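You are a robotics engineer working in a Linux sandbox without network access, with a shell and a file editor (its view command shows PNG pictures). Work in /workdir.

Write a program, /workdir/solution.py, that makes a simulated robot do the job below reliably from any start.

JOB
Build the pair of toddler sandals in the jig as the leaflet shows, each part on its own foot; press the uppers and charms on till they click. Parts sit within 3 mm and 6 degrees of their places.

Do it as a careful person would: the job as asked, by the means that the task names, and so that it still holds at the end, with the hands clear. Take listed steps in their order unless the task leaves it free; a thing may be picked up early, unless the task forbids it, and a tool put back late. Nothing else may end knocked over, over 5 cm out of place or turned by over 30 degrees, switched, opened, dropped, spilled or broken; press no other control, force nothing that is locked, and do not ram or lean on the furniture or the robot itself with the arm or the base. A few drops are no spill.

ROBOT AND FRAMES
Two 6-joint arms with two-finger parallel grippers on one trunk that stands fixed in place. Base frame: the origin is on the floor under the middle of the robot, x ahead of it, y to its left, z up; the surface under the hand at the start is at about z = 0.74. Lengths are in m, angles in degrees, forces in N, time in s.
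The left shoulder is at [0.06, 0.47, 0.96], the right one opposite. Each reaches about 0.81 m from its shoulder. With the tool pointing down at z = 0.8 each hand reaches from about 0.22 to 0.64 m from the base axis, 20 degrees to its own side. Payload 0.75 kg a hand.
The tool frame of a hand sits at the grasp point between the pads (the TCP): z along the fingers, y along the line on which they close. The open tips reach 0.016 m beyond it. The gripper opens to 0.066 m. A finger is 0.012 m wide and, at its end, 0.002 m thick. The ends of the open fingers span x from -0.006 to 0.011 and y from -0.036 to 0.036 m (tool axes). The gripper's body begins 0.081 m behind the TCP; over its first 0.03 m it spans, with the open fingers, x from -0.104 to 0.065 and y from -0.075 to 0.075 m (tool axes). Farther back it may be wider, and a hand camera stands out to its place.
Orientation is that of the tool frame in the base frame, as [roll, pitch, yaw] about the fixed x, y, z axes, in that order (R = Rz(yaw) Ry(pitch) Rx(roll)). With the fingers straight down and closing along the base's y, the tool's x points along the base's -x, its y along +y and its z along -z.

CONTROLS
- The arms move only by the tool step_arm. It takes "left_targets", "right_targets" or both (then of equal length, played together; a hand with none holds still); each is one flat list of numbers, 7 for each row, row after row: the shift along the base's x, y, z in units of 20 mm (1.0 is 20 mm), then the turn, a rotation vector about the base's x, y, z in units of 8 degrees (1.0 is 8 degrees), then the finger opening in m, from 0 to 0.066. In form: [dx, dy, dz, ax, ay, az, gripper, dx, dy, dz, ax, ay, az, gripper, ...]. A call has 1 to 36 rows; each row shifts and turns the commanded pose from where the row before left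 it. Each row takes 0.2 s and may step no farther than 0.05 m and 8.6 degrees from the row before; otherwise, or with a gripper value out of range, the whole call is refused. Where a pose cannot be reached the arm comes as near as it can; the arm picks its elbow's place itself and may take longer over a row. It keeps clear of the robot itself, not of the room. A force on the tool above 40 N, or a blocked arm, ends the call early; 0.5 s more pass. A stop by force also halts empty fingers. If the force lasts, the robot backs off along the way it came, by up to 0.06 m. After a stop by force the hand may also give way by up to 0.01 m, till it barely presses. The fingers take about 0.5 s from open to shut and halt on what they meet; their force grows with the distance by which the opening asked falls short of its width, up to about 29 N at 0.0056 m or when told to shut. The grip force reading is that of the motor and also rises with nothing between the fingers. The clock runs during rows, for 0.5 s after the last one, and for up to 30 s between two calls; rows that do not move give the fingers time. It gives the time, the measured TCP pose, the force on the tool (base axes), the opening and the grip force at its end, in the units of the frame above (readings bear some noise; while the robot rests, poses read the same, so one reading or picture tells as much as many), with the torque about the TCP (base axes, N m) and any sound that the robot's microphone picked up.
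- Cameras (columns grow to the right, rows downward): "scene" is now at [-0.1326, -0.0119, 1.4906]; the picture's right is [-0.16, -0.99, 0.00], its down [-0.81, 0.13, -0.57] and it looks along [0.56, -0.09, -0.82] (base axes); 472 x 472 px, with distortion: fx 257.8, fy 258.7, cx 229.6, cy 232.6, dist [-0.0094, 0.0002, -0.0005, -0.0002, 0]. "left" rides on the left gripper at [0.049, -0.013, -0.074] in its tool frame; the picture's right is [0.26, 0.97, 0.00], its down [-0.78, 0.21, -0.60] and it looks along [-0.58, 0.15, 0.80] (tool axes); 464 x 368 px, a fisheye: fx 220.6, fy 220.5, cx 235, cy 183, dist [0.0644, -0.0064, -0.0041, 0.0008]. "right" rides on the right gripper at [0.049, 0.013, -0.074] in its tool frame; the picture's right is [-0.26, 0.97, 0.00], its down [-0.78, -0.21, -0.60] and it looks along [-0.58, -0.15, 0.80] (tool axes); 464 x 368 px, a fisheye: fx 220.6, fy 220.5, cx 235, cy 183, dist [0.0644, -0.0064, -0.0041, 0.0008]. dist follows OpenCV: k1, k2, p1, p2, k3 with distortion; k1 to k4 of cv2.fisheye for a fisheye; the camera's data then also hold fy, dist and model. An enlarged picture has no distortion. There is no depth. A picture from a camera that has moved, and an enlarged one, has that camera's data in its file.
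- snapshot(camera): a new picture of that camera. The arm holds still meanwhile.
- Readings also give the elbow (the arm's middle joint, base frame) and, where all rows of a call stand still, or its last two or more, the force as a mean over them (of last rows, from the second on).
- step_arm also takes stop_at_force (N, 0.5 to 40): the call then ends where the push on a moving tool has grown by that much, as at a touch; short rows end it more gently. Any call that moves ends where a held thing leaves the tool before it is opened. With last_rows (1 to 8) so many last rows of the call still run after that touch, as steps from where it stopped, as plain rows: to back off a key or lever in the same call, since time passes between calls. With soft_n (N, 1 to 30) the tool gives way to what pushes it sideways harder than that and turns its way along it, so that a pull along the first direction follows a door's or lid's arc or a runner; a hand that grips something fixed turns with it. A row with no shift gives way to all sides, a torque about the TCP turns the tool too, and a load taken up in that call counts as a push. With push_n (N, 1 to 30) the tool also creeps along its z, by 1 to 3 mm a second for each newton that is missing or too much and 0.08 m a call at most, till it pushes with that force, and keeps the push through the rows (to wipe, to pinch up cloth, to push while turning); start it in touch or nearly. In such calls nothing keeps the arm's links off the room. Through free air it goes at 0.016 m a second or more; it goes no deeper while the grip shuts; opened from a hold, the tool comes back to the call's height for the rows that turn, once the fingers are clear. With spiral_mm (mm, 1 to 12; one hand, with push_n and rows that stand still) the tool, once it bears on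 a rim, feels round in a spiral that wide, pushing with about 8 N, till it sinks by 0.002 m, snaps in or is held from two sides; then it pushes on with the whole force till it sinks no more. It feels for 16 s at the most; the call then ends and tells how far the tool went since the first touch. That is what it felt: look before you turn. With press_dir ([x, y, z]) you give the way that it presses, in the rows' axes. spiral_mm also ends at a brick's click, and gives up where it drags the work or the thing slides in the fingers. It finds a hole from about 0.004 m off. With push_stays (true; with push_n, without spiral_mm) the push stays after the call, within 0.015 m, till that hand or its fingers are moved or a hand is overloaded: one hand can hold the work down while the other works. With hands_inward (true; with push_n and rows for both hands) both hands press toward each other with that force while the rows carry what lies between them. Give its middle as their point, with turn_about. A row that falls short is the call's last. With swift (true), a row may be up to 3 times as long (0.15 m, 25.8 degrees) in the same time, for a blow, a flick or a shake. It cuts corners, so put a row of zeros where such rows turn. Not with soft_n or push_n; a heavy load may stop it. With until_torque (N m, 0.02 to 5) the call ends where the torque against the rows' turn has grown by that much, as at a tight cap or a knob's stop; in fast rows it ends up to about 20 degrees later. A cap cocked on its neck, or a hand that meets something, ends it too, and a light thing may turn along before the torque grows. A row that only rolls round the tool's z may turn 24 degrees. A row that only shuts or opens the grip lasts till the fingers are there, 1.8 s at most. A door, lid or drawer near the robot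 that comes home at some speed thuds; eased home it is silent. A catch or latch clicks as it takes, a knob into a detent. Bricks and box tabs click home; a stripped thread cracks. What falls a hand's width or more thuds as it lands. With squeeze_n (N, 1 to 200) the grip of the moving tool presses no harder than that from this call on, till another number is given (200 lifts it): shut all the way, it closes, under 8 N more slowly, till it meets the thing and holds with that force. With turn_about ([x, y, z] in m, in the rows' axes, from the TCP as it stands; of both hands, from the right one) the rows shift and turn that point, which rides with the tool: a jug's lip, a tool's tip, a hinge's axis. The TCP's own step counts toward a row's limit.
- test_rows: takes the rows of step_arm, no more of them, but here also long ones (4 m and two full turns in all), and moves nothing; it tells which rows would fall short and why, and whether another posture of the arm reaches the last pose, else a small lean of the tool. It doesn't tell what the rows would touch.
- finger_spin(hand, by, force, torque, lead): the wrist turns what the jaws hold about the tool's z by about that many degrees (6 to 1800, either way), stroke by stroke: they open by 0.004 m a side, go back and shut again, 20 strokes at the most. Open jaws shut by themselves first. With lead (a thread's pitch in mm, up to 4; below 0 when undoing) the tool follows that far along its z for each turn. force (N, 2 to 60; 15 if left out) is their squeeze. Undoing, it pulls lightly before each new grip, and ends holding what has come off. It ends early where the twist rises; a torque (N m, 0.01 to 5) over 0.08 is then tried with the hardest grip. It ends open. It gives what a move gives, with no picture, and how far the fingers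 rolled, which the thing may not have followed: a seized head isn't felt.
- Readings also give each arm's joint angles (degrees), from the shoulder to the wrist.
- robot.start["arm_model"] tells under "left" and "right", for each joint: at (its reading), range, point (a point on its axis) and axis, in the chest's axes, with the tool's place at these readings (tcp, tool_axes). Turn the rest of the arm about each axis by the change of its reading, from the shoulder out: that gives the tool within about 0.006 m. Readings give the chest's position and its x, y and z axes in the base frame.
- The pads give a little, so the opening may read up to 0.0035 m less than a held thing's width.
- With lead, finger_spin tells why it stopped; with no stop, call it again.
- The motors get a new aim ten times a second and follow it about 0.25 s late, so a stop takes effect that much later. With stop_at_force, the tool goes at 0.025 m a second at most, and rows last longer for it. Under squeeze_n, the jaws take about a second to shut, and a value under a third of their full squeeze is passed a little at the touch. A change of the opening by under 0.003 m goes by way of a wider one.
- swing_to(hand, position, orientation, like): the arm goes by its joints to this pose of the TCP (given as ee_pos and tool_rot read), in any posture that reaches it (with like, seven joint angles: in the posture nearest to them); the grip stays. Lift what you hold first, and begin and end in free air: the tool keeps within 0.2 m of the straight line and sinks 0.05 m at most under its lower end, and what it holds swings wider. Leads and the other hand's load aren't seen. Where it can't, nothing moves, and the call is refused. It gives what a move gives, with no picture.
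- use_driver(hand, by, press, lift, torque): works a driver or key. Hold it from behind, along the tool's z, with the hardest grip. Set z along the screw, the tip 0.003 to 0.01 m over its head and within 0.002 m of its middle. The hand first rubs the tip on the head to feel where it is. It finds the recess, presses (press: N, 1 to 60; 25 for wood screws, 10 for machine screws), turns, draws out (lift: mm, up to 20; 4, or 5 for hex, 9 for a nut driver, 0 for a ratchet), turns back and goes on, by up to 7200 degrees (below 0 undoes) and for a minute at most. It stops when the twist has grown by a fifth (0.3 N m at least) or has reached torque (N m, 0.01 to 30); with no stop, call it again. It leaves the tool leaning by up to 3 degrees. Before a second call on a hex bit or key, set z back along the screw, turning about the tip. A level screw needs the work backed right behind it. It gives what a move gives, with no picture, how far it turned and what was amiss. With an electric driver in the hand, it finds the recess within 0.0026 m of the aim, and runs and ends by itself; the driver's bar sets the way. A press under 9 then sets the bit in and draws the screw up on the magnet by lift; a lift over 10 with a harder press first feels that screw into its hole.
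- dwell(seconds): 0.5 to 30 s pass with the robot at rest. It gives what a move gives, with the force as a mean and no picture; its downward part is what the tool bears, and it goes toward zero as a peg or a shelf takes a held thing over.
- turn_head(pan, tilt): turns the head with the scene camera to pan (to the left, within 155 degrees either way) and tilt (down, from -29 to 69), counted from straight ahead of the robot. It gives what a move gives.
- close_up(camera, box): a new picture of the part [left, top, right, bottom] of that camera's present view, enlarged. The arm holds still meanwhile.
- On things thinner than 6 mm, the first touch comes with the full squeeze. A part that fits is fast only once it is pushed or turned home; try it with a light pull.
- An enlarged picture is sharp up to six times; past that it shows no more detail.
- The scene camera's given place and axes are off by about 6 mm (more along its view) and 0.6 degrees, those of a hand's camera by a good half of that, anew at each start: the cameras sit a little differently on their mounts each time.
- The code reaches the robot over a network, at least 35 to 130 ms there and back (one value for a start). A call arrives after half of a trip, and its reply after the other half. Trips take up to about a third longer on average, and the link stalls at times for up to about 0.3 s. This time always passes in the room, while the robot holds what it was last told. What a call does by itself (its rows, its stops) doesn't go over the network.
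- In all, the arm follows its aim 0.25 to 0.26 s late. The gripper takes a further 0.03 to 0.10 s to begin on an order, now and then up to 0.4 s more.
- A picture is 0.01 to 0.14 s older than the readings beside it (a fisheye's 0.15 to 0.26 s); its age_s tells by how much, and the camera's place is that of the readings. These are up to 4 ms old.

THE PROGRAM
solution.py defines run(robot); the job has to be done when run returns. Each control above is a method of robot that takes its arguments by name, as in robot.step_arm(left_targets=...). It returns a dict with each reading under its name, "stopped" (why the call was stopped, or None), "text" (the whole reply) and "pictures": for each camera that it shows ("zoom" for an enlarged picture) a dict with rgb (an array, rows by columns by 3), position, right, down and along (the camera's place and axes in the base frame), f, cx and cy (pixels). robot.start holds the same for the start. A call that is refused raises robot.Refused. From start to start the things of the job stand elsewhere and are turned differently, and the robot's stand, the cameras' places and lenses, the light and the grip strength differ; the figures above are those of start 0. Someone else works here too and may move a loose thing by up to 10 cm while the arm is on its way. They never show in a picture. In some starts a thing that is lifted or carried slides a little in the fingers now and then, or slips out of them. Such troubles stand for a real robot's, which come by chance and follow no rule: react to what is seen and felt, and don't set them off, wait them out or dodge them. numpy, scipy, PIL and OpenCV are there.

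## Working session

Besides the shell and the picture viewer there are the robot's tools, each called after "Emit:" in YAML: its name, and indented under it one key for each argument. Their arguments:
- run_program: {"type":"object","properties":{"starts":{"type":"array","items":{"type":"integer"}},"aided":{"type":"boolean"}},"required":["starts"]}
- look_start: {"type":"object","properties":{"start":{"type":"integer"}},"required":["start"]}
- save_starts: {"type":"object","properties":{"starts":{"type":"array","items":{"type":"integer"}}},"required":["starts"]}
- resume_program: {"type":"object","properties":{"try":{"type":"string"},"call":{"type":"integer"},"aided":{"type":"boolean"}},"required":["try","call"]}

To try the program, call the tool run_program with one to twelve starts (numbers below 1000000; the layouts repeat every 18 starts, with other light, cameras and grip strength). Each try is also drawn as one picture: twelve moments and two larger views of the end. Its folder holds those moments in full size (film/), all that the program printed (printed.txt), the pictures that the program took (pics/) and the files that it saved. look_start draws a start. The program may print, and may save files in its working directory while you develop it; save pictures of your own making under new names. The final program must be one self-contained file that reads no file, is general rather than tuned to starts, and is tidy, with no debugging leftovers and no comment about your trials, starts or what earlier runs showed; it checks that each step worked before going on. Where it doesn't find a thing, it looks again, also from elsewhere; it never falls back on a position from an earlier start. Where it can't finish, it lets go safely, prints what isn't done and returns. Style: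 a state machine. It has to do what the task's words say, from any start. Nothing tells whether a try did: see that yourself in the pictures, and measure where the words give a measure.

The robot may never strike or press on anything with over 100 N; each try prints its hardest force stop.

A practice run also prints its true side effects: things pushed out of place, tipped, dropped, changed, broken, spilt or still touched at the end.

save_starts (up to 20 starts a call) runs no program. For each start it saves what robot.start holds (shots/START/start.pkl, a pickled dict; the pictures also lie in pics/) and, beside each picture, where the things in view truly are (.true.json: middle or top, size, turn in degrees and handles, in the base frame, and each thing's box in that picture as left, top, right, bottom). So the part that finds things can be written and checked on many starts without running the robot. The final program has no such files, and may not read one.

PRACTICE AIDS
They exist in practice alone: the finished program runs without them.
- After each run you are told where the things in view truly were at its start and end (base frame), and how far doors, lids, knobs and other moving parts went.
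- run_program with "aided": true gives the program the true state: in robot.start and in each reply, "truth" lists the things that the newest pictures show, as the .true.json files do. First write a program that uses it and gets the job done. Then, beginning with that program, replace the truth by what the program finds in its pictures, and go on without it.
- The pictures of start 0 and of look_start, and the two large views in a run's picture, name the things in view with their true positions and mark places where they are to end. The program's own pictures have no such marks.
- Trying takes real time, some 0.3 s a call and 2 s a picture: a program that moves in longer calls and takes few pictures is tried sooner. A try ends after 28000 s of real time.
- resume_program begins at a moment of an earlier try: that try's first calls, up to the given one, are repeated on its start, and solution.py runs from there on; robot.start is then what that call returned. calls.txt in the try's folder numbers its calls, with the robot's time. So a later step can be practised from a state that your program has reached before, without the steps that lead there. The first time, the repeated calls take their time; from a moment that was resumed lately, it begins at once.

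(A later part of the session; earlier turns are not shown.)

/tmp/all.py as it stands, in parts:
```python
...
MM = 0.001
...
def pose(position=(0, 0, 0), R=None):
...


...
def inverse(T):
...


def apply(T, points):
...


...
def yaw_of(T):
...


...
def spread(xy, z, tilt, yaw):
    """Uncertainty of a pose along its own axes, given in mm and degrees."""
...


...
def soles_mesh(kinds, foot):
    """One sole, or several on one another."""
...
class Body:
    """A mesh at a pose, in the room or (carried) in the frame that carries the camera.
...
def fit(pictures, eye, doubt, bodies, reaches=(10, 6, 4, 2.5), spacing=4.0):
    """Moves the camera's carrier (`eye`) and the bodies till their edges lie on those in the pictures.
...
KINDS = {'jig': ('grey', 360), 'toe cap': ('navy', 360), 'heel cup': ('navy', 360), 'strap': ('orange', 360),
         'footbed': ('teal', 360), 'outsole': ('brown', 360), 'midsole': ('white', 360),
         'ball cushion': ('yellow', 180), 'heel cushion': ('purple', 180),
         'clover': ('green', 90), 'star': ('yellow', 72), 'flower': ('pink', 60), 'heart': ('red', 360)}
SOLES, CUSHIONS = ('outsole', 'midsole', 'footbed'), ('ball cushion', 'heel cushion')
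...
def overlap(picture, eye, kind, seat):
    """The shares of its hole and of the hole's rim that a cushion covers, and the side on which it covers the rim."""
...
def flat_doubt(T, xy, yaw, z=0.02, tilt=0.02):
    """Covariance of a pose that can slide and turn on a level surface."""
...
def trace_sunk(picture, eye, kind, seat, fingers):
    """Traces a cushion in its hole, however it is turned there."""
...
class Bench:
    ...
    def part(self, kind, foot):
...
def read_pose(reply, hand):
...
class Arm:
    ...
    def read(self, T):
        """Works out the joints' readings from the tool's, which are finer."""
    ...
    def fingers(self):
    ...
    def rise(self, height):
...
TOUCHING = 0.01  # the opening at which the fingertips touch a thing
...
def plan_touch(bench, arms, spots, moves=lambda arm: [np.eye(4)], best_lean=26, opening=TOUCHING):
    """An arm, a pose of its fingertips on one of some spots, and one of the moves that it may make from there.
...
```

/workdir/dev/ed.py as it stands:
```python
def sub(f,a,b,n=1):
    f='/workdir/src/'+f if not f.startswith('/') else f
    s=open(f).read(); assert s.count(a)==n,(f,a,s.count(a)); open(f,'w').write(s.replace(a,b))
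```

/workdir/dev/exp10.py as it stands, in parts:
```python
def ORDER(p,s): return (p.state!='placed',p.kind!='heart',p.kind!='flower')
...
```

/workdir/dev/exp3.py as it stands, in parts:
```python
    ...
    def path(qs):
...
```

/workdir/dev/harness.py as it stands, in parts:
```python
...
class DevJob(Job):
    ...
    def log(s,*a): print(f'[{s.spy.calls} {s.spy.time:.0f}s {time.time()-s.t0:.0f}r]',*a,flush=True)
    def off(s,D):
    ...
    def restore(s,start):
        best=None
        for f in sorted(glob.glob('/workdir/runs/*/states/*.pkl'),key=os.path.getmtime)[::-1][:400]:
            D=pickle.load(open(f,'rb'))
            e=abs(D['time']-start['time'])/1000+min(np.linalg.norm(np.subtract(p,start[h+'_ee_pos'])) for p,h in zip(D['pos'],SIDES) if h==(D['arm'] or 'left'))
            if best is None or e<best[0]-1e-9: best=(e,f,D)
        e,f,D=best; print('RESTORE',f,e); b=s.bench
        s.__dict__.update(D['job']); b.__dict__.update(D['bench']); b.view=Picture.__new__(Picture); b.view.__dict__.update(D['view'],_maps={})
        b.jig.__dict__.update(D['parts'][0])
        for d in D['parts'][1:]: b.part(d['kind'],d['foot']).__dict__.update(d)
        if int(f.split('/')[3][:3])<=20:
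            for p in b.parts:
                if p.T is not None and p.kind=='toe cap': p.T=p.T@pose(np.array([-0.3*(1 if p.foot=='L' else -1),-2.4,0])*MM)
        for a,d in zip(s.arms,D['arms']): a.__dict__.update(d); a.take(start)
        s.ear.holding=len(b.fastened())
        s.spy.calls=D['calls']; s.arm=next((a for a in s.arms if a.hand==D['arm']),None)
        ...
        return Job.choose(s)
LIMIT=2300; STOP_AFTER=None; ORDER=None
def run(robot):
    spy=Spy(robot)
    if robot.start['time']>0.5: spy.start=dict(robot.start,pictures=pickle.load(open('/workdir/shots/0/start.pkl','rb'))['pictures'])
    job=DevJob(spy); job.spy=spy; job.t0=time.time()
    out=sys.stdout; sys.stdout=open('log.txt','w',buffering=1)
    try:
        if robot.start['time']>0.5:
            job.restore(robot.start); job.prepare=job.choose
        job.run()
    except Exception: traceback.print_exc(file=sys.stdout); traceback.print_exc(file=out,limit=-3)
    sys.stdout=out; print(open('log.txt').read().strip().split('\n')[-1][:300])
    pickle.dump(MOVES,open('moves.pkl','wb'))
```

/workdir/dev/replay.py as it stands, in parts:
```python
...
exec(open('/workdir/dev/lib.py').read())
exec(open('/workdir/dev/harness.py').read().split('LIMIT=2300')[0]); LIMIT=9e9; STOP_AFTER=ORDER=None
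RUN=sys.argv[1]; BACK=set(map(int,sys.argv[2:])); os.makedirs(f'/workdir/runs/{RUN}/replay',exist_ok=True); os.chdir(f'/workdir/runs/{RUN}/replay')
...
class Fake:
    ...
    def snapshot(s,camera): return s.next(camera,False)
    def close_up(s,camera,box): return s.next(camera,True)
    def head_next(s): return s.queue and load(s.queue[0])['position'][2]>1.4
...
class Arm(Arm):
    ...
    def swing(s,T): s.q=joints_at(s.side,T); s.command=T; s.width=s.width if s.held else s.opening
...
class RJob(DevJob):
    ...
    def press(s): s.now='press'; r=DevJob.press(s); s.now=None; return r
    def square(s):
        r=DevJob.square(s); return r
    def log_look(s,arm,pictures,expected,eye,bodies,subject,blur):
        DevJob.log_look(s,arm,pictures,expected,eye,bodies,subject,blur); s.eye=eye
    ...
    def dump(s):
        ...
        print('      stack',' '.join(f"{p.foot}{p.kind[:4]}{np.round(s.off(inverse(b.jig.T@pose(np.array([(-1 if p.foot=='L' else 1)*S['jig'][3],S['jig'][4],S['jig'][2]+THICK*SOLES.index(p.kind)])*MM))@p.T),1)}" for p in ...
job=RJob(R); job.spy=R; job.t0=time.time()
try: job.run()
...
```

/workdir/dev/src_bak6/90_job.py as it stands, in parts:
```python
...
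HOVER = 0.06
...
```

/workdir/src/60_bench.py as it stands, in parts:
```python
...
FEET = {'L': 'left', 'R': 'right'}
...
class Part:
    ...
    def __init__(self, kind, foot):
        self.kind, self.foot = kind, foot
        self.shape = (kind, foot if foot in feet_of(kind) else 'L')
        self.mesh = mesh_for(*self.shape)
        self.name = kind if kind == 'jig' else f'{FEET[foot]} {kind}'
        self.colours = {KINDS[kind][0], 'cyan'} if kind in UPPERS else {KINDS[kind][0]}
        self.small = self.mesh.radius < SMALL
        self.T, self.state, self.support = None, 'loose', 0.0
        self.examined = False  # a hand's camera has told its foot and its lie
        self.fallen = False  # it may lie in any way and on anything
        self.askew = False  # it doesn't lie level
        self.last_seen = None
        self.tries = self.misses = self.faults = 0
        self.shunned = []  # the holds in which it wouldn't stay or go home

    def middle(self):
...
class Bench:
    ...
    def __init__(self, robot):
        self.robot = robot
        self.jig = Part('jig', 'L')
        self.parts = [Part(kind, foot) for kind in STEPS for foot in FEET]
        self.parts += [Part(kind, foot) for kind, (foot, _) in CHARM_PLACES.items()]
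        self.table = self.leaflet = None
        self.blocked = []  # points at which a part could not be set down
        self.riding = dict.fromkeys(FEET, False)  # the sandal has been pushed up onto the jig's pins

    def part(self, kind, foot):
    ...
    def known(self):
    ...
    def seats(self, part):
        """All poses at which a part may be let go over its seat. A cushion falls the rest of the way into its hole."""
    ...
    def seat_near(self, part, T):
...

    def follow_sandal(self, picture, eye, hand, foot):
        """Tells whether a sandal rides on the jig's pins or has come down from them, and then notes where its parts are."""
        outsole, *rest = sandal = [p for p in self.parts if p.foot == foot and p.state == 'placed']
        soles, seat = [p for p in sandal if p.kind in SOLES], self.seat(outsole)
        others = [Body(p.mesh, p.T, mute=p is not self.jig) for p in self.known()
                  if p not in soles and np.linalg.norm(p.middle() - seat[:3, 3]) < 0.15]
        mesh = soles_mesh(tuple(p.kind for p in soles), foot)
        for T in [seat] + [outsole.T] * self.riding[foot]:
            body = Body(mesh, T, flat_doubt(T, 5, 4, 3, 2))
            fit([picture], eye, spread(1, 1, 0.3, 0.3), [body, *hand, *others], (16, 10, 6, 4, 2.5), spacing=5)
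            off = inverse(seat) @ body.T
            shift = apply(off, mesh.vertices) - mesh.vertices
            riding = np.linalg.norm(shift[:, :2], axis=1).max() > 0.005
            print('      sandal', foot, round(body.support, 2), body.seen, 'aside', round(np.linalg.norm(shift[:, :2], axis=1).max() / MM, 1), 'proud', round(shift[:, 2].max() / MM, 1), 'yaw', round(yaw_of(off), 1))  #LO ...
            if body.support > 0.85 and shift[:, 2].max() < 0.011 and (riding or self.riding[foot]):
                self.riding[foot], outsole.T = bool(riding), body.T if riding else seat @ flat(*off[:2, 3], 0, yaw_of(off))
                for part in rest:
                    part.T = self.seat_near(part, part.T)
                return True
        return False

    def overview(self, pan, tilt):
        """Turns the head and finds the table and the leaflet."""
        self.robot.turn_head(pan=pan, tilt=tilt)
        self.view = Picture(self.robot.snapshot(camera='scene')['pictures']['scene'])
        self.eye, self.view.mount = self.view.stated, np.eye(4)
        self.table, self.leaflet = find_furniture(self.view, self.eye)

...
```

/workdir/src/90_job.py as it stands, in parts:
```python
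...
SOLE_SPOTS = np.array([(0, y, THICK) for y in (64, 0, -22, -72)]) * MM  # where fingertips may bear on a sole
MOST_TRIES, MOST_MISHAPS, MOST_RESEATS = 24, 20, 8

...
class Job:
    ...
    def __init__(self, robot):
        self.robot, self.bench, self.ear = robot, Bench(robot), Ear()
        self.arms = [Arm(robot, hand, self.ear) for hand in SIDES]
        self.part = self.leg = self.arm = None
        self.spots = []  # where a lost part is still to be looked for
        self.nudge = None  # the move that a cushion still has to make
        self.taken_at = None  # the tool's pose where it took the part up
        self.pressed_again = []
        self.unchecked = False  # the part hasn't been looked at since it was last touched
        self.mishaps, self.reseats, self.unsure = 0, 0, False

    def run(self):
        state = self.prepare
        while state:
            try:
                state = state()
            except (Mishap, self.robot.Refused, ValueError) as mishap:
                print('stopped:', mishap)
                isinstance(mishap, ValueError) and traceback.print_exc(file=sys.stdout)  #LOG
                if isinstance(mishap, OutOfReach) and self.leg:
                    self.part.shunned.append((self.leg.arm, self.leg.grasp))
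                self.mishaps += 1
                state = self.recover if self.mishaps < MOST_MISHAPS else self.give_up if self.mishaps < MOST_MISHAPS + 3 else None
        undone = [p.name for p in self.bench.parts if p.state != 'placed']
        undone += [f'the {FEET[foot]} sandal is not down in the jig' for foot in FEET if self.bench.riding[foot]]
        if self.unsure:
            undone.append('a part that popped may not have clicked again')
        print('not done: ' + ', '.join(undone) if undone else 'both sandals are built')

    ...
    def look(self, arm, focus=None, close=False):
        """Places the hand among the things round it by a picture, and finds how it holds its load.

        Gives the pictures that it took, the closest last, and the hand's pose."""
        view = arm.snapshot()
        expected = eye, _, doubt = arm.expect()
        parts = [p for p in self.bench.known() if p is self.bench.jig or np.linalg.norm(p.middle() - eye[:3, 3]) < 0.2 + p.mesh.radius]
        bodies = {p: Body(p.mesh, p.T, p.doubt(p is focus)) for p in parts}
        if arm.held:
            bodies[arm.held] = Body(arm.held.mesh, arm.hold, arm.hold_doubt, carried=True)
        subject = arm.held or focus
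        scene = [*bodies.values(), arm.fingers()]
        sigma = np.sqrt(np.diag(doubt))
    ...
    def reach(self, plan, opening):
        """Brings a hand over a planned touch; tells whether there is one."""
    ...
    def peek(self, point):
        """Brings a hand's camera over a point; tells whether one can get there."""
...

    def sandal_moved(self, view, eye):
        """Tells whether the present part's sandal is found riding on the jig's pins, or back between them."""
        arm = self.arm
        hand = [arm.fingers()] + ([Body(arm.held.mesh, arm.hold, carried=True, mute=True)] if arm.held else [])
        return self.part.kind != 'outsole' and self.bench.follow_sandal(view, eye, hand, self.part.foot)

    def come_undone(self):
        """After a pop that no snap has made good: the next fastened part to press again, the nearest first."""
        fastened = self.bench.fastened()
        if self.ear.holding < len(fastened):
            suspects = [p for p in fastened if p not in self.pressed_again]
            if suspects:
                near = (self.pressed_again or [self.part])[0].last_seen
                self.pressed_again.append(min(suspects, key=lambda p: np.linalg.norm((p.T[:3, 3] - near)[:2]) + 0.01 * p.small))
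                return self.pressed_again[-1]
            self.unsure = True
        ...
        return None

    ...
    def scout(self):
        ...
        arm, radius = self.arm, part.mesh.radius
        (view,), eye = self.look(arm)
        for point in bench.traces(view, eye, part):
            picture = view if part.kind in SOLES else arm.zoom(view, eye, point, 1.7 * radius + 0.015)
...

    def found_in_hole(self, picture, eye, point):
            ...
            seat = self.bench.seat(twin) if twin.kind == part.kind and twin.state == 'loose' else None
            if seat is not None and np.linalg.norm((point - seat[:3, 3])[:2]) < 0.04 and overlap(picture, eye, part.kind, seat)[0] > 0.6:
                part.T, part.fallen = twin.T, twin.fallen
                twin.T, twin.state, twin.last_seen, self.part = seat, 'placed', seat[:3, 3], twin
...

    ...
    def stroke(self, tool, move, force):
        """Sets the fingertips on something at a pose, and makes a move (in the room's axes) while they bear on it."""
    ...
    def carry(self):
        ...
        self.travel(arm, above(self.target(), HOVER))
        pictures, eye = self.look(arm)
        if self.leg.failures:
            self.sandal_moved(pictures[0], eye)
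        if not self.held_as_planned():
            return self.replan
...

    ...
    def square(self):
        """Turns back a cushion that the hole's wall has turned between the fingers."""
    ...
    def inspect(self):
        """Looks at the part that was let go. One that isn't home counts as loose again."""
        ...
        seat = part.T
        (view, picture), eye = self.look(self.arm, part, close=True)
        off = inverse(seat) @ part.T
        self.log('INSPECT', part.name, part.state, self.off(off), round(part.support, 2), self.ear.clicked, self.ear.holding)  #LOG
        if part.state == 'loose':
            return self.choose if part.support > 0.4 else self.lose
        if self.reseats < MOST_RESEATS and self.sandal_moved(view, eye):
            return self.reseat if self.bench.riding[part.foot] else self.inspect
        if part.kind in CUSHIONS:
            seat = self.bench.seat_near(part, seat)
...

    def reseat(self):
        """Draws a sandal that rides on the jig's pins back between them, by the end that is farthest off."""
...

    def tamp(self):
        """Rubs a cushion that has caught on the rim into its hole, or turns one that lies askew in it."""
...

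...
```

```bash
cd /workdir && python3 - <<'E'
exec(open('/workdir/dev/ed.py').read())
sub('90_job.py',"        (view,), eye = self.look(arm)\n","        (view, *_), eye = self.look(arm)\n")
sub('90_job.py','''        (view, picture), eye = self.look(self.arm, part, close=True)
''','''        pictures, eye = self.look(self.arm, part, close=True)
''')
sub('90_job.py',"self.sandal_moved(view, eye):\n            return self.reseat","self.sandal_moved(pictures[0], eye):\n            return self.reseat")
sub('90_job.py',"overlap(picture, eye, part.kind, seat)\n            traced, share = trace_sunk(picture, eye,","overlap(pictures[-1], eye, part.kind, seat)\n            traced, share = trace_sunk(pictures[-1], eye,")
s=open('dev/replay.py').read()
s=s.replace("    def square(s):\n        r=DevJob.square(s); return r\n","""    def inspect(s):
        for a in s.arms: a.reply.setdefault(a.hand+'_ee_pos',[0,0,0])
        DevJob.dump(s); return DevJob.inspect(s)
""")
open('dev/replay.py','w').write(s)
s=open('dev/harness.py').read()
s=s.replace("        for f in sorted(glob.glob('/workdir/runs/*/states/*.pkl'),key=os.path.getmtime)[::-1][:400]:","        for f in [RESTORE] if RESTORE else sorted(glob.glob('/workdir/runs/*/states/*.pkl'),key=os.path.getmtime)[::-1][:400]:")
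s=s.replace("LIMIT=2300; STOP_AFTER=None; ORDER=None","LIMIT=2300; STOP_AFTER=None; ORDER=None; RESTORE=None; BEGIN=None")
s=s.replace("job.restore(robot.start); job.prepare=job.choose\n","job.restore(robot.start); job.prepare=job.choose\n            if BEGIN: job.prepare=lambda:BEGIN(job,robot.start)\n")
open('dev/harness.py','w').write(s)
import glob
pics=sorted(int(f.split('/')[-1].split('_')[0]) for f in glob.glob('runs/033_start111/pics/*.png')); pics=[p for p in pics if p]
calls=[l.split() for l in open('runs/033_start111/calls.txt') if 'snapshot' in l or 'close_up' in l]
print(len(pics),len(calls)); 
for p,c in zip(pics,calls):
    if p in (438,439,442,443,656,657,783): print(p,c)
E
SKIP="146" timeout 200 python3 dev/replay.py 033_start111 508 523 728 842 867 912 935 960 > /tmp/r111b.txt 2>&1; tail -3 /tmp/r111b.txt | cut -c1-200; ls runs/033_start111/replay/states; cat dev/mk.py
```

```text
368 368
438 ['393', '640.1', 's', 'snapshot']
439 ['394', '641.0', 's', 'close_up']
442 ['397', '646.9', 's', 'snapshot']
443 ['398', '647.5', 's', 'close_up']
656 ['601', '1093.8', 's', 'snapshot']
657 ['602', '1094.7', 's', 'close_up']
783 ['724', '1352.1', 's', 'snapshot']
[443 0s 70r] stroke [0 0 0] [ 0. -0. -0.]
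[443 0s 70r] stroked [0 0 0] [ 0. -0. -0.] 0.0 0.0
END wanted right True, next is /workdir/runs/033_start111/pics/455_right.png
0079.pkl
0111.pkl
0259.pkl
0292.pkl
0330.pkl
0373.pkl
0402.pkl
0439.pkl
0443.pkl
import sys,glob,json,numpy as np
# usage: mk.py upto extra files or =code lines...
upto=int(sys.argv[1])
txt=''.join(open(f).read() for f in sorted(glob.glob('/workdir/src/[0-9]*.py')) if int(f.split('/')[-1][:2])<=upto)
P=json.load(open('/workdir/src/params.json'))
txt=txt.replace('#PARAMS','S = {k: np.array(v, float) for k, v in '+repr(P)+'.items()}')
for f in sys.argv[2:]: txt+='\n\n'+(f[1:]+'\n' if f[0]=='=' else open(f).read())
open('/workdir/solution.py','w').write(txt)
compile(txt,'solution.py','exec')
```

```bash
cd /workdir && cp runs/033_start111/replay/states/0439.pkl /workdir/runs/033_start111/st439.pkl && sed -i 's/^job=RJob(R)/exec(os.environ.get("PRE",""))\njob=RJob(R)/' dev/replay.py && PRE="MOST_RESEATS=0" SKIP="146" timeout 400 python3 dev/replay.py 033_start111 508 523 728 842 867 912 935 960 > /tmp/r111b.txt 2>&1; grep  "sandal\|RESEAT\|INSPECT\|END\|Error\|BACK" /tmp/r111b.txt | cut -c1-250; ls runs/033_start111/replay/states; cat > dev/exp_res.py <<'E'
def BEGIN(job,start):
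    for a in job.arms: a.swing(read_pose(start,a.hand))
    job.part=job.bench.part(*PART); job.unchecked=True; job.reseats=0; job.bench.riding=dict.fromkeys('LR',False)
    job.leg=None
    return job.inspect
E
python3 dev/mk.py 99 dev/harness.py dev/exp_res.py "=RESTORE='/workdir/runs/033_start111/st439.pkl'; PART=('ball cushion','R'); STOP_AFTER=('ball cushion','R')"
```

```text
[93 0s 16r] INSPECT left outsole placed [-0.4  -1.43 -0.7   0.23  0.09 -0.16] 0.98 False 0
[124 0s 20r] INSPECT right outsole placed [ 0.48 -1.12 -0.29  0.23 -0.36  0.11] 0.98 False 0
[273 0s 27r] INSPECT left midsole placed [ 1.61 -0.52  1.39 -0.17  0.53  0.26] 0.97 False 0
[298 0s 30r] INSPECT right midsole loose [ 1.92  0.13  0.   -0.   -0.   -0.42] 0.99 False 0
[345 0s 37r] INSPECT right midsole placed [-0.09 -0.48  1.15 -0.25  0.1   0.51] 0.98 False 0
[379 0s 47r] INSPECT left ball cushion placed [0. 0. 0. 0. 0. 0.] 0.21 False 0
[409 0s 51r] INSPECT right ball cushion loose [-0.62 -0.34  0.    0.    0.   -0.91] 0.98 False 0
[443 0s 61r] INSPECT right ball cushion placed [ 4.79 -1.54  3.07 -0.36 -1.33  0.9 ] 0.93 False 0
[456 0s 63r] INSPECT right ball cushion placed [ 2.83 -1.1   1.62  1.67 -0.89 -1.99] 0.98 False 0
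[490 0s 72r] INSPECT left heel cushion placed [ 0.61 -0.65  0.95 -1.15  0.75 -1.32] 0.97 False 0
[508 0s 77r] BACK OFF 1
      sandal R 0.82 76 aside 8.1 proud 2.1 yaw 4.1
[523 0s 81r] BACK OFF 2
[542 0s 82r] INSPECT right heel cushion loose [ 0.23  1.15 -0.   -0.   -0.   -0.02] 0.99 False 0
[575 0s 90r] INSPECT right heel cushion placed [ 1.39  3.03  1.84 -2.29  3.45 -4.65] 0.94 False 0
[590 0s 93r] INSPECT right heel cushion placed [ 1.26  1.69  0.42 -1.37  1.13  2.21] 0.64 False 0
[622 0s 99r] INSPECT left footbed placed [-1.83 -0.44  0.71  0.52 -0.16 -0.01] 0.97 False 0
[657 0s 106r] INSPECT right footbed placed [-0.89 -0.96  4.24  0.73  3.32  0.98] 0.93 False 0
[669 0s 108r] INSPECT right footbed placed [-0.97 -0.99  3.78  0.13  2.68  0.31] 0.9 False 0
[701 0s 116r] INSPECT right footbed placed [-1.36 -0.9   4.54  0.58  3.35  1.12] 0.93 False 0
[712 0s 118r] INSPECT right footbed placed [-1.23 -1.43  3.86  0.13  2.06  0.77] 0.89 False 0
[728 0s 124r] BACK OFF 1
      sandal R 0.0 0 aside 0.0 proud 0.0 yaw 0.0
[773 0s 131r] INSPECT right footbed placed [-0.85 -1.02  4.39  0.41  3.26  0.74] 0.94 False 0
[784 0s 133r] INSPECT right footbed placed [-1.1  -1.57  3.97  0.05  2.32  0.11] 0.89 False 0
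[809 0s 142r] INSPECT left toe cap placed [ 1.26  0.61  1.54 -0.03 -0.16  0.16] 0.93 True 1
[827 0s 146r] INSPECT right toe cap loose [-1.1   0.09  0.    0.    0.   -0.05] 0.9 False 1
[842 0s 152r] BACK OFF 1
      sandal R 0.98 97 aside 7.7 proud 5.2 yaw 4.6
[867 0s 158r] BACK OFF 2
[899 0s 162r] INSPECT right toe cap placed [0. 0. 0. 0. 0. 0.] 0.25 True 2
END wanted right False, next is /workdir/runs/033_start111/pics/912_zoom.png
0079.pkl
0111.pkl
0259.pkl
0292.pkl
0330.pkl
0373.pkl
0402.pkl
0439.pkl
0443.pkl
0446.pkl
0486.pkl
0536.pkl
0571.pkl
0577.pkl
0607.pkl
0638.pkl
0657.pkl
0683.pkl
0701.pkl
0755.pkl
0773.pkl
0799.pkl
0820.pkl
0897.pkl
```

```bash
cd /workdir && cp runs/033_start111/replay/states/0638.pkl runs/033_start111/st638.pkl; cp runs/033_start111/replay/states/0799.pkl runs/033_start111/st799.pkl; sed -n 392,399p runs/033_start111/calls.txt; sed -n 598,602p runs/033_start111/calls.txt
```

```text
392 639.5 s step_arm
393 640.1 s snapshot
394 641.0 s close_up
395 643.6 s step_arm
396 646.3 s step_arm
397 646.9 s snapshot
398 647.5 s close_up
399 651.8 s step_arm
598 1088.4 s step_arm
599 1090.7 s step_arm
600 1093.1 s step_arm
601 1093.8 s snapshot
602 1094.7 s close_up
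```

Emit:
resume_program:
  try: "033_start111"
  call: 396
  aided: true

```text
start 111: the program ran to its end; ended at 732 s after 32 calls; force stops 0; side effects: none; picture: runs/034_start111/film.png
truly, at the start (base frame, m): left outsole middle [0.526, 0.121, 0.755], turned -96.0 degrees; left midsole middle [0.535, -0.332, 0.744], turned -88.0 degrees; left footbed middle [0.568, 0.36, 0.744], turned 176.0 degrees; heel cushion middle [0.345, -0.022, 0.744], turned 101.0 degrees; ball cushion middle [0.351, 0.039, 0.744], turned -179.0 degrees; right outsole middle [0.608, -0.463, 0.755], turned -67.0 degrees; right midsole middle [0.523, 0.228, 0.744], turned -93.0 degrees; right footbed middle [0.533, -0.249, 0.744], turned -91.0 degrees; heel cushion middle [0.304, -0.111, 0.744], turned -126.0 degrees; ball cushion middle [0.308, 0.114, 0.744], turned -113.0 degrees; left toe cap middle [0.342, -0.444, 0.757], turned -167.0 degrees; clover charm middle [0.36, -0.09, 0.744], turned -134.0 degrees; left instep strap middle [0.328, 0.451, 0.762], turned 125.0 degrees; star charm middle [0.288, -0.043, 0.744], turned -147.0 degrees; left heel cup middle [0.39, -0.274, 0.76], turned 179.0 degrees; right toe cap middle [0.38, 0.22, 0.757], turned -94.0 degrees
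truly, at the end (base frame, m): left outsole middle [0.509, -0.004, 0.765], turned -91.0 degrees; left midsole middle [0.508, -0.005, 0.762], turned -91.0 degrees; left footbed middle [0.568, 0.36, 0.744], turned 176.0 degrees; heel cushion middle [0.345, -0.022, 0.744], turned 101.0 degrees; ball cushion middle [0.537, -0.007, 0.762], turned 89.0 degrees; right outsole middle [0.51, -0.116, 0.768], turned -88.0 degrees; right midsole middle [0.51, -0.116, 0.765], turned -88.0 degrees; right footbed middle [0.533, -0.249, 0.744], turned -91.0 degrees; heel cushion middle [0.304, -0.111, 0.744], turned -126.0 degrees; ball cushion middle [0.539, -0.114, 0.765], turned -87.0 degrees; left toe cap middle [0.342, -0.444, 0.757], turned -167.0 degrees; clover charm middle [0.36, -0.09, 0.744], turned -134.0 degrees; left instep strap middle [0.328, 0.451, 0.762], turned 125.0 degrees; star charm middle [0.288, -0.043, 0.744], turned -147.0 degrees; left heel cup middle [0.411, -0.354, 0.76], turned -172.0 degrees; right toe cap middle [0.38, 0.22, 0.757], turned -94.0 degrees
not done: left heel cushion, right heel cushion, left footbed, right footbed, left toe cap, right toe cap, left heel cup, right heel cup, left strap, right strap, left clover, left star, right flower, right heart
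```

```bash
cd /workdir && cut -c1-240 runs/034_start111/log.txt; ls runs/034_start111/pics | grep png | tail -12
```

```text
RESTORE /workdir/runs/033_start111/st439.pkl 1.0012048783293306
[443 648s 7r] look#49 right blur 1.2 d [-0.58  0.24 -0.38  0.03  0.05  0.15] Ljig:0.68/280 Louts:0.74/34 Routs:0.07/136 Lmids:1.00/78 Rmids:0.28/421 Lball:0.91/22 Rfoot:0.87/106 Lclov:0.68/19
      focus 0.93/148 moved [ 5.07 -1.56  2.92  0.18 -1.94  0.87] true-est [ 0.85 -8.75  0.26] yaw 3.0 tilt 6
[443 648s 7r] INSPECT right ball cushion placed [ 5.07 -1.56  2.92  0.18 -1.94  0.87] 0.93 False 0
      sandal R 0.96 193 aside 8.0 proud 7.3 yaw 3.7
[443 648s 9r] RESEAT [ 0.57 -0.1   0.77] [-0.99 -5.72 -0.  ] right
      settle [2.08 1.16]
[449 664s 27r] stroke [1.7 0.1 6.2] [ 0.19 -0.21 -0.7 ]
[450 668s 34r] stroked [2.3 1.1 3.8] [-2.74 -3.53 -0.8 ] 0.3109406758047889 0.0
[455 684s 66r] look#50 right blur 2.6 d [ 0.61  0.05  0.74  0.09 -0.07 -0.09] Ljig:0.66/337 Louts:0.69/52 Routs:0.91/67 Lmids:1.00/159 Rmids:0.87/443 Lball:1.00/21 Rfoot:1.00/128
      focus 0.90/41 moved [ 0.08 -0.29  0.21 -0.    0.19 -0.17] true-est [-0.08 -9.34 -1.6 ] yaw 0.1 tilt 6
[455 684s 66r] INSPECT right ball cushion placed [ 0.08 -0.29  0.21 -0.    0.19 -0.17] 0.9 False 0
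      sandal R 0.92 124 aside 6.1 proud 5.6 yaw 3.0
[455 684s 67r] RESEAT [ 0.57 -0.1   0.77] [-0.76 -4.7  -0.  ] right
      settle [1.34 2.07 1.01]
[462 703s 89r] stroke [3.4 3.2 4.9] [-0.16 -0.82 -0.38]
[463 708s 96r] stroked [-0.3 -0.6  5. ] [-2.87 -4.24 -0.39] 0.15723154475234064 0.0
[468 723s 128r] look#51 right blur 1.1 d [ 0.1   0.51  0.46  0.08 -0.05 -0.02] Ljig:0.69/313 Louts:0.65/54 Routs:0.82/67 Lmids:0.99/160 Rmids:0.86/474 Lball:0.95/21 Rfoot:0.99/128
      focus 0.93/14 moved [-0.69  1.26  0.28 -0.82 -0.43  0.1 ] true-est [ 0.73 -9.66 -1.34] yaw -0.5 tilt 6
[468 723s 128r] INSPECT right ball cushion placed [-0.69  1.26  0.28 -0.82 -0.43  0.1 ] 0.93 False 0
      sandal R 0.97 138 aside 4.3 proud 5.5 yaw 2.2
[470 723s 134r] look#52 right blur 1.0 d [-0.38 -0.01 -0.15 -0.03  0.07  0.09] Ljig:0.76/335 Louts:0.72/43 Routs:0.77/64 Lmids:1.00/153 Rmids:0.68/429 Lball:0.95/21 Rfoot:1.00/129
      focus 0.92/12 moved [ 0.86  0.79  0.37 -0.45  0.63 -0.05] true-est [  0.66 -10.66   2.81] yaw 0.4 tilt 6
[470 723s 134r] INSPECT right ball cushion placed [ 0.86  0.79  0.37 -0.45  0.63 -0.05] 0.92 False 0
      sandal R 0.94 129 aside 4.1 proud 5.1 yaw 2.2
      trace 0.3048765952741099 0.5696224
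      trace 0.3031630462303533 0.5725085
      trace 0.3048464859782048 0.5603768
[470 723s 135r] overlap 1.0 0.0 [0. 0. 0.] yaw -2.5 0.57 0.34161580316735046 true-est [ 0.07 -9.58  3.18] yaw 0.4 tilt 6
not done: left heel cushion, right heel cushion, left footbed, right footbed, left toe cap, right toe cap, left heel cup, right heel cup, left strap, right strap, left clover, left star, right flower, right heart
447_right.png
448_zoom.png
460_right.png
461_zoom.png
474_right.png
475_zoom.png
476_right.png
477_zoom.png
```

```bash
cd /workdir && python3 - <<'E'
exec(open('/workdir/dev/ed.py').read())
s=open('src/60_bench.py').read()
a=s.index("    def follow_sandal(self"); b=s.index("    def overview(self, pan")
s=s[:a]+'''    def sandal(self, foot, kinds=KINDS):
        """What is built of one sandal, from the outsole up."""
        return [p for p in self.parts if p.foot == foot and p.state == 'placed' and p.kind in kinds]

    def set_sandal(self, foot, T):
        """Notes that a sandal's outsole is at a pose, with the other parts on their seats."""
        for part in self.sandal(foot):
            part.T = T if part.kind == 'outsole' else self.seat_near(part, part.T)

    def riding_pose(self, picture, eye, fingers, foot):
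        """The pose of a sandal that a picture shows riding on the jig's pins; otherwise None."""
        soles = self.sandal(foot, SOLES)
        mesh, seat = soles_mesh(tuple(p.kind for p in soles), foot), self.seat(soles[0])
        others = [Body(p.mesh, p.T, mute=p is not self.jig) for p in self.known()
                  if p not in soles and np.linalg.norm(p.middle() - seat[:3, 3]) < 0.15]
        body = Body(mesh, seat, flat_doubt(seat, 5, 4, 3, 2))
        fit([picture], eye, spread(1, 1, 0.3, 0.3), [body, fingers, *others], (16, 10, 6, 4, 2.5), spacing=5)
        shift = apply(body.T, mesh.vertices[mesh.vertices[:, 2] == 0]) - apply(seat, mesh.vertices[mesh.vertices[:, 2] == 0])
        aside, proud = np.linalg.norm(shift[:, :2], axis=1).max(), shift[:, 2].max()
        print('      sandal', foot, round(body.support, 2), body.seen, 'aside', round(aside / MM, 1), 'proud', round(proud / MM, 1), 'yaw', round(yaw_of(inverse(seat) @ body.T), 1))  #LOG
        return body.T if body.support > 0.8 and proud < 0.011 and aside + proud > 0.0075 else None

'''+s[b:]
s=s.replace("""        self.riding = dict.fromkeys(FEET, False)  # the sandal has been pushed up onto the jig's pins
""","")
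s=s.replace("""        shift = apply(body.T, mesh.vertices[mesh.vertices[:, 2] == 0]) - apply(seat, mesh.vertices[mesh.vertices[:, 2] == 0])
""","""        underside = mesh.vertices[mesh.vertices[:, 2] < MM]
        shift = apply(body.T, underside) - apply(seat, underside)
""")
s=s.replace("self.tries = self.misses = self.faults = 0","self.tries = self.misses = self.faults = self.reseats = 0")
open('src/60_bench.py','w').write(s)
s=open('src/90_job.py').read()
a=s.index("    def sandal_moved(self"); b=s.index("    def come_undone(self):")
s=s[:a]+'''    def rides(self, view, eye):
        """Tells whether the present part's sandal has been pushed up onto the jig's pins, and is still to be drawn back."""
        part = self.part
        self.riding[part.foot] = self.bench.riding_pose(view, eye, self.arm.fingers(), part.foot)
        return self.riding[part.foot] is not None and part.reseats < MOST_RESEATS

'''+s[b:]
a=s.index("    def reseat(self"); b=s.index("    def tamp(self):")
s=s[:a]+'''    def check_sandal(self):
        """A part keeps failing: looks whether the sandal that it is for still lies in the jig."""
        sandal = self.bench.sandal(self.part.foot)
        if not (sandal and self.peek(sandal[0].middle())):
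            return self.choose
        pictures, eye = self.look(self.arm)
        return self.reseat if self.rides(pictures[0], eye) else self.choose

    def reseat(self):
        """Draws a sandal that rides on the jig's pins back between them, by the end that is farthest off."""
        bench, part, self.unchecked = self.bench, self.part, True
        part.reseats += 1
        soles = bench.sandal(part.foot, SOLES)
        seat = bench.seat(soles[0])
        bench.set_sandal(part.foot, self.riding[part.foot])
        spots = apply(soles[-1].T, SOLE_SPOTS)
        pulls = (apply(seat @ inverse(soles[0].T), spots) - spots) * (1, 1, 0)
        for spot, pull in sorted(zip(spots, pulls), key=lambda option: -np.linalg.norm(option[1])):
            move = pose(pull * (1 + 0.008 / np.linalg.norm(pull)))  # the arm trails, and the far pins stop the sandal
            plan = plan_touch(bench, self.arms, [(spot, 0)], lambda arm: [move])
            self.log('RESEAT', spot, pull / MM, plan and plan[0].hand)  #LOG
            if plan:
                break
        bench.set_sandal(part.foot, seat)
        if self.reach(plan, TOUCHING):
            self.stroke(plan[1], move, 7)
            self.arm.rise(HOVER)
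        self.peek(part.middle())
        return self.inspect

'''+s[b:]
open('src/90_job.py','w').write(s)
sub('90_job.py','''        pictures, eye = self.look(arm)
        if self.leg.failures:
            self.sandal_moved(pictures[0], eye)
''','''        self.look(arm)
''')
sub('90_job.py','''            return self.choose if part.support > 0.4 else self.lose
        if self.reseats < MOST_RESEATS and self.sandal_moved(pictures[0], eye):
            return self.reseat if self.bench.riding[part.foot] else self.inspect
''','''            return self.lose if part.support < 0.4 else self.check_sandal if part.tries > 3 else self.choose
        if part.kind != 'outsole' and self.rides(pictures[0], eye):
            return self.reseat
''')
sub('90_job.py',"MOST_RESEATS = 24, 20, 8","MOST_RESEATS = 24, 20, 4")
sub('90_job.py',"        self.mishaps, self.reseats, self.unsure = 0, 0, False\n","        self.riding = dict.fromkeys(FEET)  # the pose in which each sandal was last seen riding on the jig's pins\n        self.mishaps, self.unsure = 0, False\n")
sub('90_job.py',"if self.bench.riding[foot]]","if self.riding[foot] is not None]")
E
cat > dev/exp_res.py <<'E'
def BEGIN(job,start):
    for a in job.arms: a.swing(read_pose(start,a.hand))
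    job.part=job.bench.part(*PART); job.unchecked=True
    job.leg=None
    return job.inspect
E
python3 dev/mk.py 99 dev/harness.py dev/exp_res.py "=RESTORE='/workdir/runs/033_start111/st439.pkl'; PART=('ball cushion','R'); STOP_AFTER=('ball cushion','R')"
```

```text
(no output)
```

Emit:
resume_program:
  try: "033_start111"
  call: 396
  aided: true

```text
start 111: the program ran to its end; ended at 767 s after 48 calls; force stops 0; side effects: none; picture: runs/035_start111/film.png
truly, at the start (base frame, m): left outsole middle [0.526, 0.121, 0.755], turned -96.0 degrees; left midsole middle [0.535, -0.332, 0.744], turned -88.0 degrees; left footbed middle [0.568, 0.36, 0.744], turned 176.0 degrees; heel cushion middle [0.345, -0.022, 0.744], turned 101.0 degrees; ball cushion middle [0.351, 0.039, 0.744], turned -179.0 degrees; right outsole middle [0.608, -0.463, 0.755], turned -67.0 degrees; right midsole middle [0.523, 0.228, 0.744], turned -93.0 degrees; right footbed middle [0.533, -0.249, 0.744], turned -91.0 degrees; heel cushion middle [0.304, -0.111, 0.744], turned -126.0 degrees; ball cushion middle [0.308, 0.114, 0.744], turned -113.0 degrees; left toe cap middle [0.342, -0.444, 0.757], turned -167.0 degrees; clover charm middle [0.36, -0.09, 0.744], turned -134.0 degrees; left instep strap middle [0.328, 0.451, 0.762], turned 125.0 degrees; star charm middle [0.288, -0.043, 0.744], turned -147.0 degrees; left heel cup middle [0.39, -0.274, 0.76], turned 179.0 degrees; right toe cap middle [0.38, 0.22, 0.757], turned -94.0 degrees
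truly, at the end (base frame, m): left outsole middle [0.509, -0.004, 0.765], turned -91.0 degrees; left midsole middle [0.508, -0.005, 0.762], turned -91.0 degrees; left footbed middle [0.568, 0.36, 0.744], turned 176.0 degrees; heel cushion middle [0.345, -0.022, 0.744], turned 101.0 degrees; ball cushion middle [0.537, -0.007, 0.762], turned 89.0 degrees; right outsole middle [0.51, -0.116, 0.765], turned -89.0 degrees; right midsole middle [0.51, -0.116, 0.762], turned -90.0 degrees; right footbed middle [0.533, -0.249, 0.744], turned -91.0 degrees; heel cushion middle [0.304, -0.111, 0.744], turned -126.0 degrees; ball cushion middle [0.539, -0.115, 0.762], turned -89.0 degrees; left toe cap middle [0.342, -0.444, 0.757], turned -167.0 degrees; clover charm middle [0.36, -0.09, 0.744], turned -134.0 degrees; left instep strap middle [0.328, 0.451, 0.762], turned 125.0 degrees; star charm middle [0.288, -0.043, 0.744], turned -147.0 degrees; left heel cup middle [0.411, -0.354, 0.76], turned -172.0 degrees; right toe cap middle [0.38, 0.22, 0.757], turned -94.0 degrees
not done: left heel cushion, right heel cushion, left footbed, right footbed, left toe cap, right toe cap, left heel cup, right heel cup, left strap, right strap, left clover, left star, right flower, right heart
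```

```bash
cd /workdir && cut -c1-240 runs/035_start111/log.txt
```

```text
RESTORE /workdir/runs/033_start111/st439.pkl 1.0012048783293306
[443 648s 6r] look#49 right blur 1.2 d [-0.42  0.34 -0.4   0.04  0.06  0.15] Ljig:0.63/301 Louts:0.68/40 Routs:0.06/133 Lmids:1.00/79 Rmids:0.29/428 Lball:0.91/22 Rfoot:0.86/109 Lclov:0.65/17
      focus 0.96/139 moved [ 4.64 -1.46  3.42  2.1  -0.46  1.62] true-est [ 0.82 -8.43 -0.25] yaw 2.3 tilt 6
[443 648s 6r] INSPECT right ball cushion placed [ 4.64 -1.46  3.42  2.1  -0.46  1.62] 0.96 False 0
      sandal R 0.95 199 aside 8.2 proud 7.3 yaw 3.7
[443 648s 7r] RESEAT [ 0.57 -0.1   0.77] [-0.99 -5.82 -0.  ] right
      settle [1.94 1.72 0.49]
[450 665s 21r] stroke [3.5 1.4 5.8] [ 0.27  0.35 -0.31]
[451 670s 28r] stroked [2.  2.6 4.2] [-5.27 -8.19 -1.33] 0.3686354509005117 0.0
[455 677s 40r] look#50 right blur 2.6 d [-1.79  0.06  1.1  -0.02  0.52  0.39] Ljig:0.81/262 Louts:0.76/49 Routs:0.18/99 Lmids:1.00/165 Rmids:0.63/472 Lball:0.95/22 Rfoot:0.98/133
      focus 0.99/131 moved [ 2.16 -0.36  2.2   0.96  6.68  0.94] true-est [ 0.9  -8.1   1.01] yaw 2.7 tilt 6
[455 677s 40r] INSPECT right ball cushion placed [ 2.16 -0.36  2.2   0.96  6.68  0.94] 0.99 False 0
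      sandal R 0.95 127 aside 5.7 proud 5.0 yaw 2.9
[455 677s 41r] RESEAT [ 0.57 -0.1   0.77] [-0.29 -4.28 -0.  ] right
      settle [0.57]
[460 692s 54r] stroke [3.  0.9 5.4] [-0.22  0.47  0.44]
[461 696s 63r] stroked [-2.1 -0.6  4.6] [-5.04 -6.87  0.03] 0.2596170835318436 0.0
[465 704s 74r] look#51 right blur 1.2 d [-0.54  0.14 -0.22  0.07  0.11  0.1 ] Ljig:0.73/317 Louts:0.71/42 Routs:0.37/68 Lmids:1.00/163 Rmids:0.68/477 Lball:0.91/22 Rfoot:0.97/130
      focus 0.89/80 moved [ 1.36  0.33  1.8   0.96  4.17 -1.07] true-est [ 0.57 -8.12  1.39] yaw 3.7 tilt 6
[465 704s 74r] INSPECT right ball cushion placed [ 1.36  0.33  1.8   0.96  4.17 -1.07] 0.89 False 0
      sandal R 0.95 136 aside 4.5 proud 4.3 yaw 2.3
[465 704s 74r] RESEAT [ 0.57 -0.1   0.77] [ 0.46 -3.12 -0.  ] right
      settle [1.2]
[470 720s 88r] stroke [2.2 1.1 9.4] [0.01 0.1  0.65]
[471 724s 93r] stroked [1.  1.  4.6] [-2.32 -3.62  0.95] 0.30587392271845343 0.0
[475 732s 103r] look#52 right blur 1.1 d [ 0.19  0.66  0.31  0.13 -0.05 -0.03] Ljig:0.81/265 Louts:0.83/42 Routs:0.43/70 Lmids:0.99/165 Rmids:0.69/483 Lball:0.95/22 Rfoot:0.98/130
      focus 0.33/27 moved [ 1.1   1.03  0.4  -0.32  0.98 -0.58] true-est [ 0.37 -8.63  2.78] yaw 2.2 tilt 6
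[475 732s 103r] INSPECT right ball cushion placed [0. 0. 0. 0. 0. 0.] 0.33 False 0
      sandal R 0.93 137 aside 3.8 proud 4.1 yaw 1.8
[475 732s 103r] RESEAT [ 0.57 -0.1   0.77] [ 1.43 -2.25 -0.  ] right
      settle [2.48 0.84]
[481 748s 113r] stroke [2.  0.  7.4] [0.16 0.59 0.97]
[482 752s 117r] stroked [-0.6 -0.1  4.3] [ 2.51 -4.13 -2.32] -0.007707726584051602 0.0
[486 760s 128r] look#53 right blur 1.3 d [ 0.53  0.31 -0.03  0.02 -0.13 -0.14] Ljig:0.83/258 Louts:0.80/46 Routs:0.93/68 Lmids:1.00/157 Rmids:0.90/497 Lball:1.00/21 Rfoot:0.99/128
      focus 0.98/112 moved [ 0.46 -0.41  0.68  1.09  0.09 -1.66] true-est [-0.18 -8.93 -0.5 ] yaw 2.3 tilt 0
[486 760s 128r] INSPECT right ball cushion placed [ 0.46 -0.41  0.68  1.09  0.09 -1.66] 0.98 False 0
      sandal R 0.99 141 aside 0.4 proud 0.9 yaw 0.2
      trace 0.05580471927442261 0.78624195
      trace 0.054445956441371145 0.8018151
      trace 0.05866211005543217 0.77285033
[486 760s 128r] overlap 1.0 0.0 [0. 0. 0.] yaw -1.2 0.79 0.8372739333795566 true-est [ 0.24 -8.11  0.18] yaw 0.9 tilt 0
not done: left heel cushion, right heel cushion, left footbed, right footbed, left toe cap, right toe cap, left heel cup, right heel cup, left strap, right strap, left clover, left star, right flower, right heart
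```

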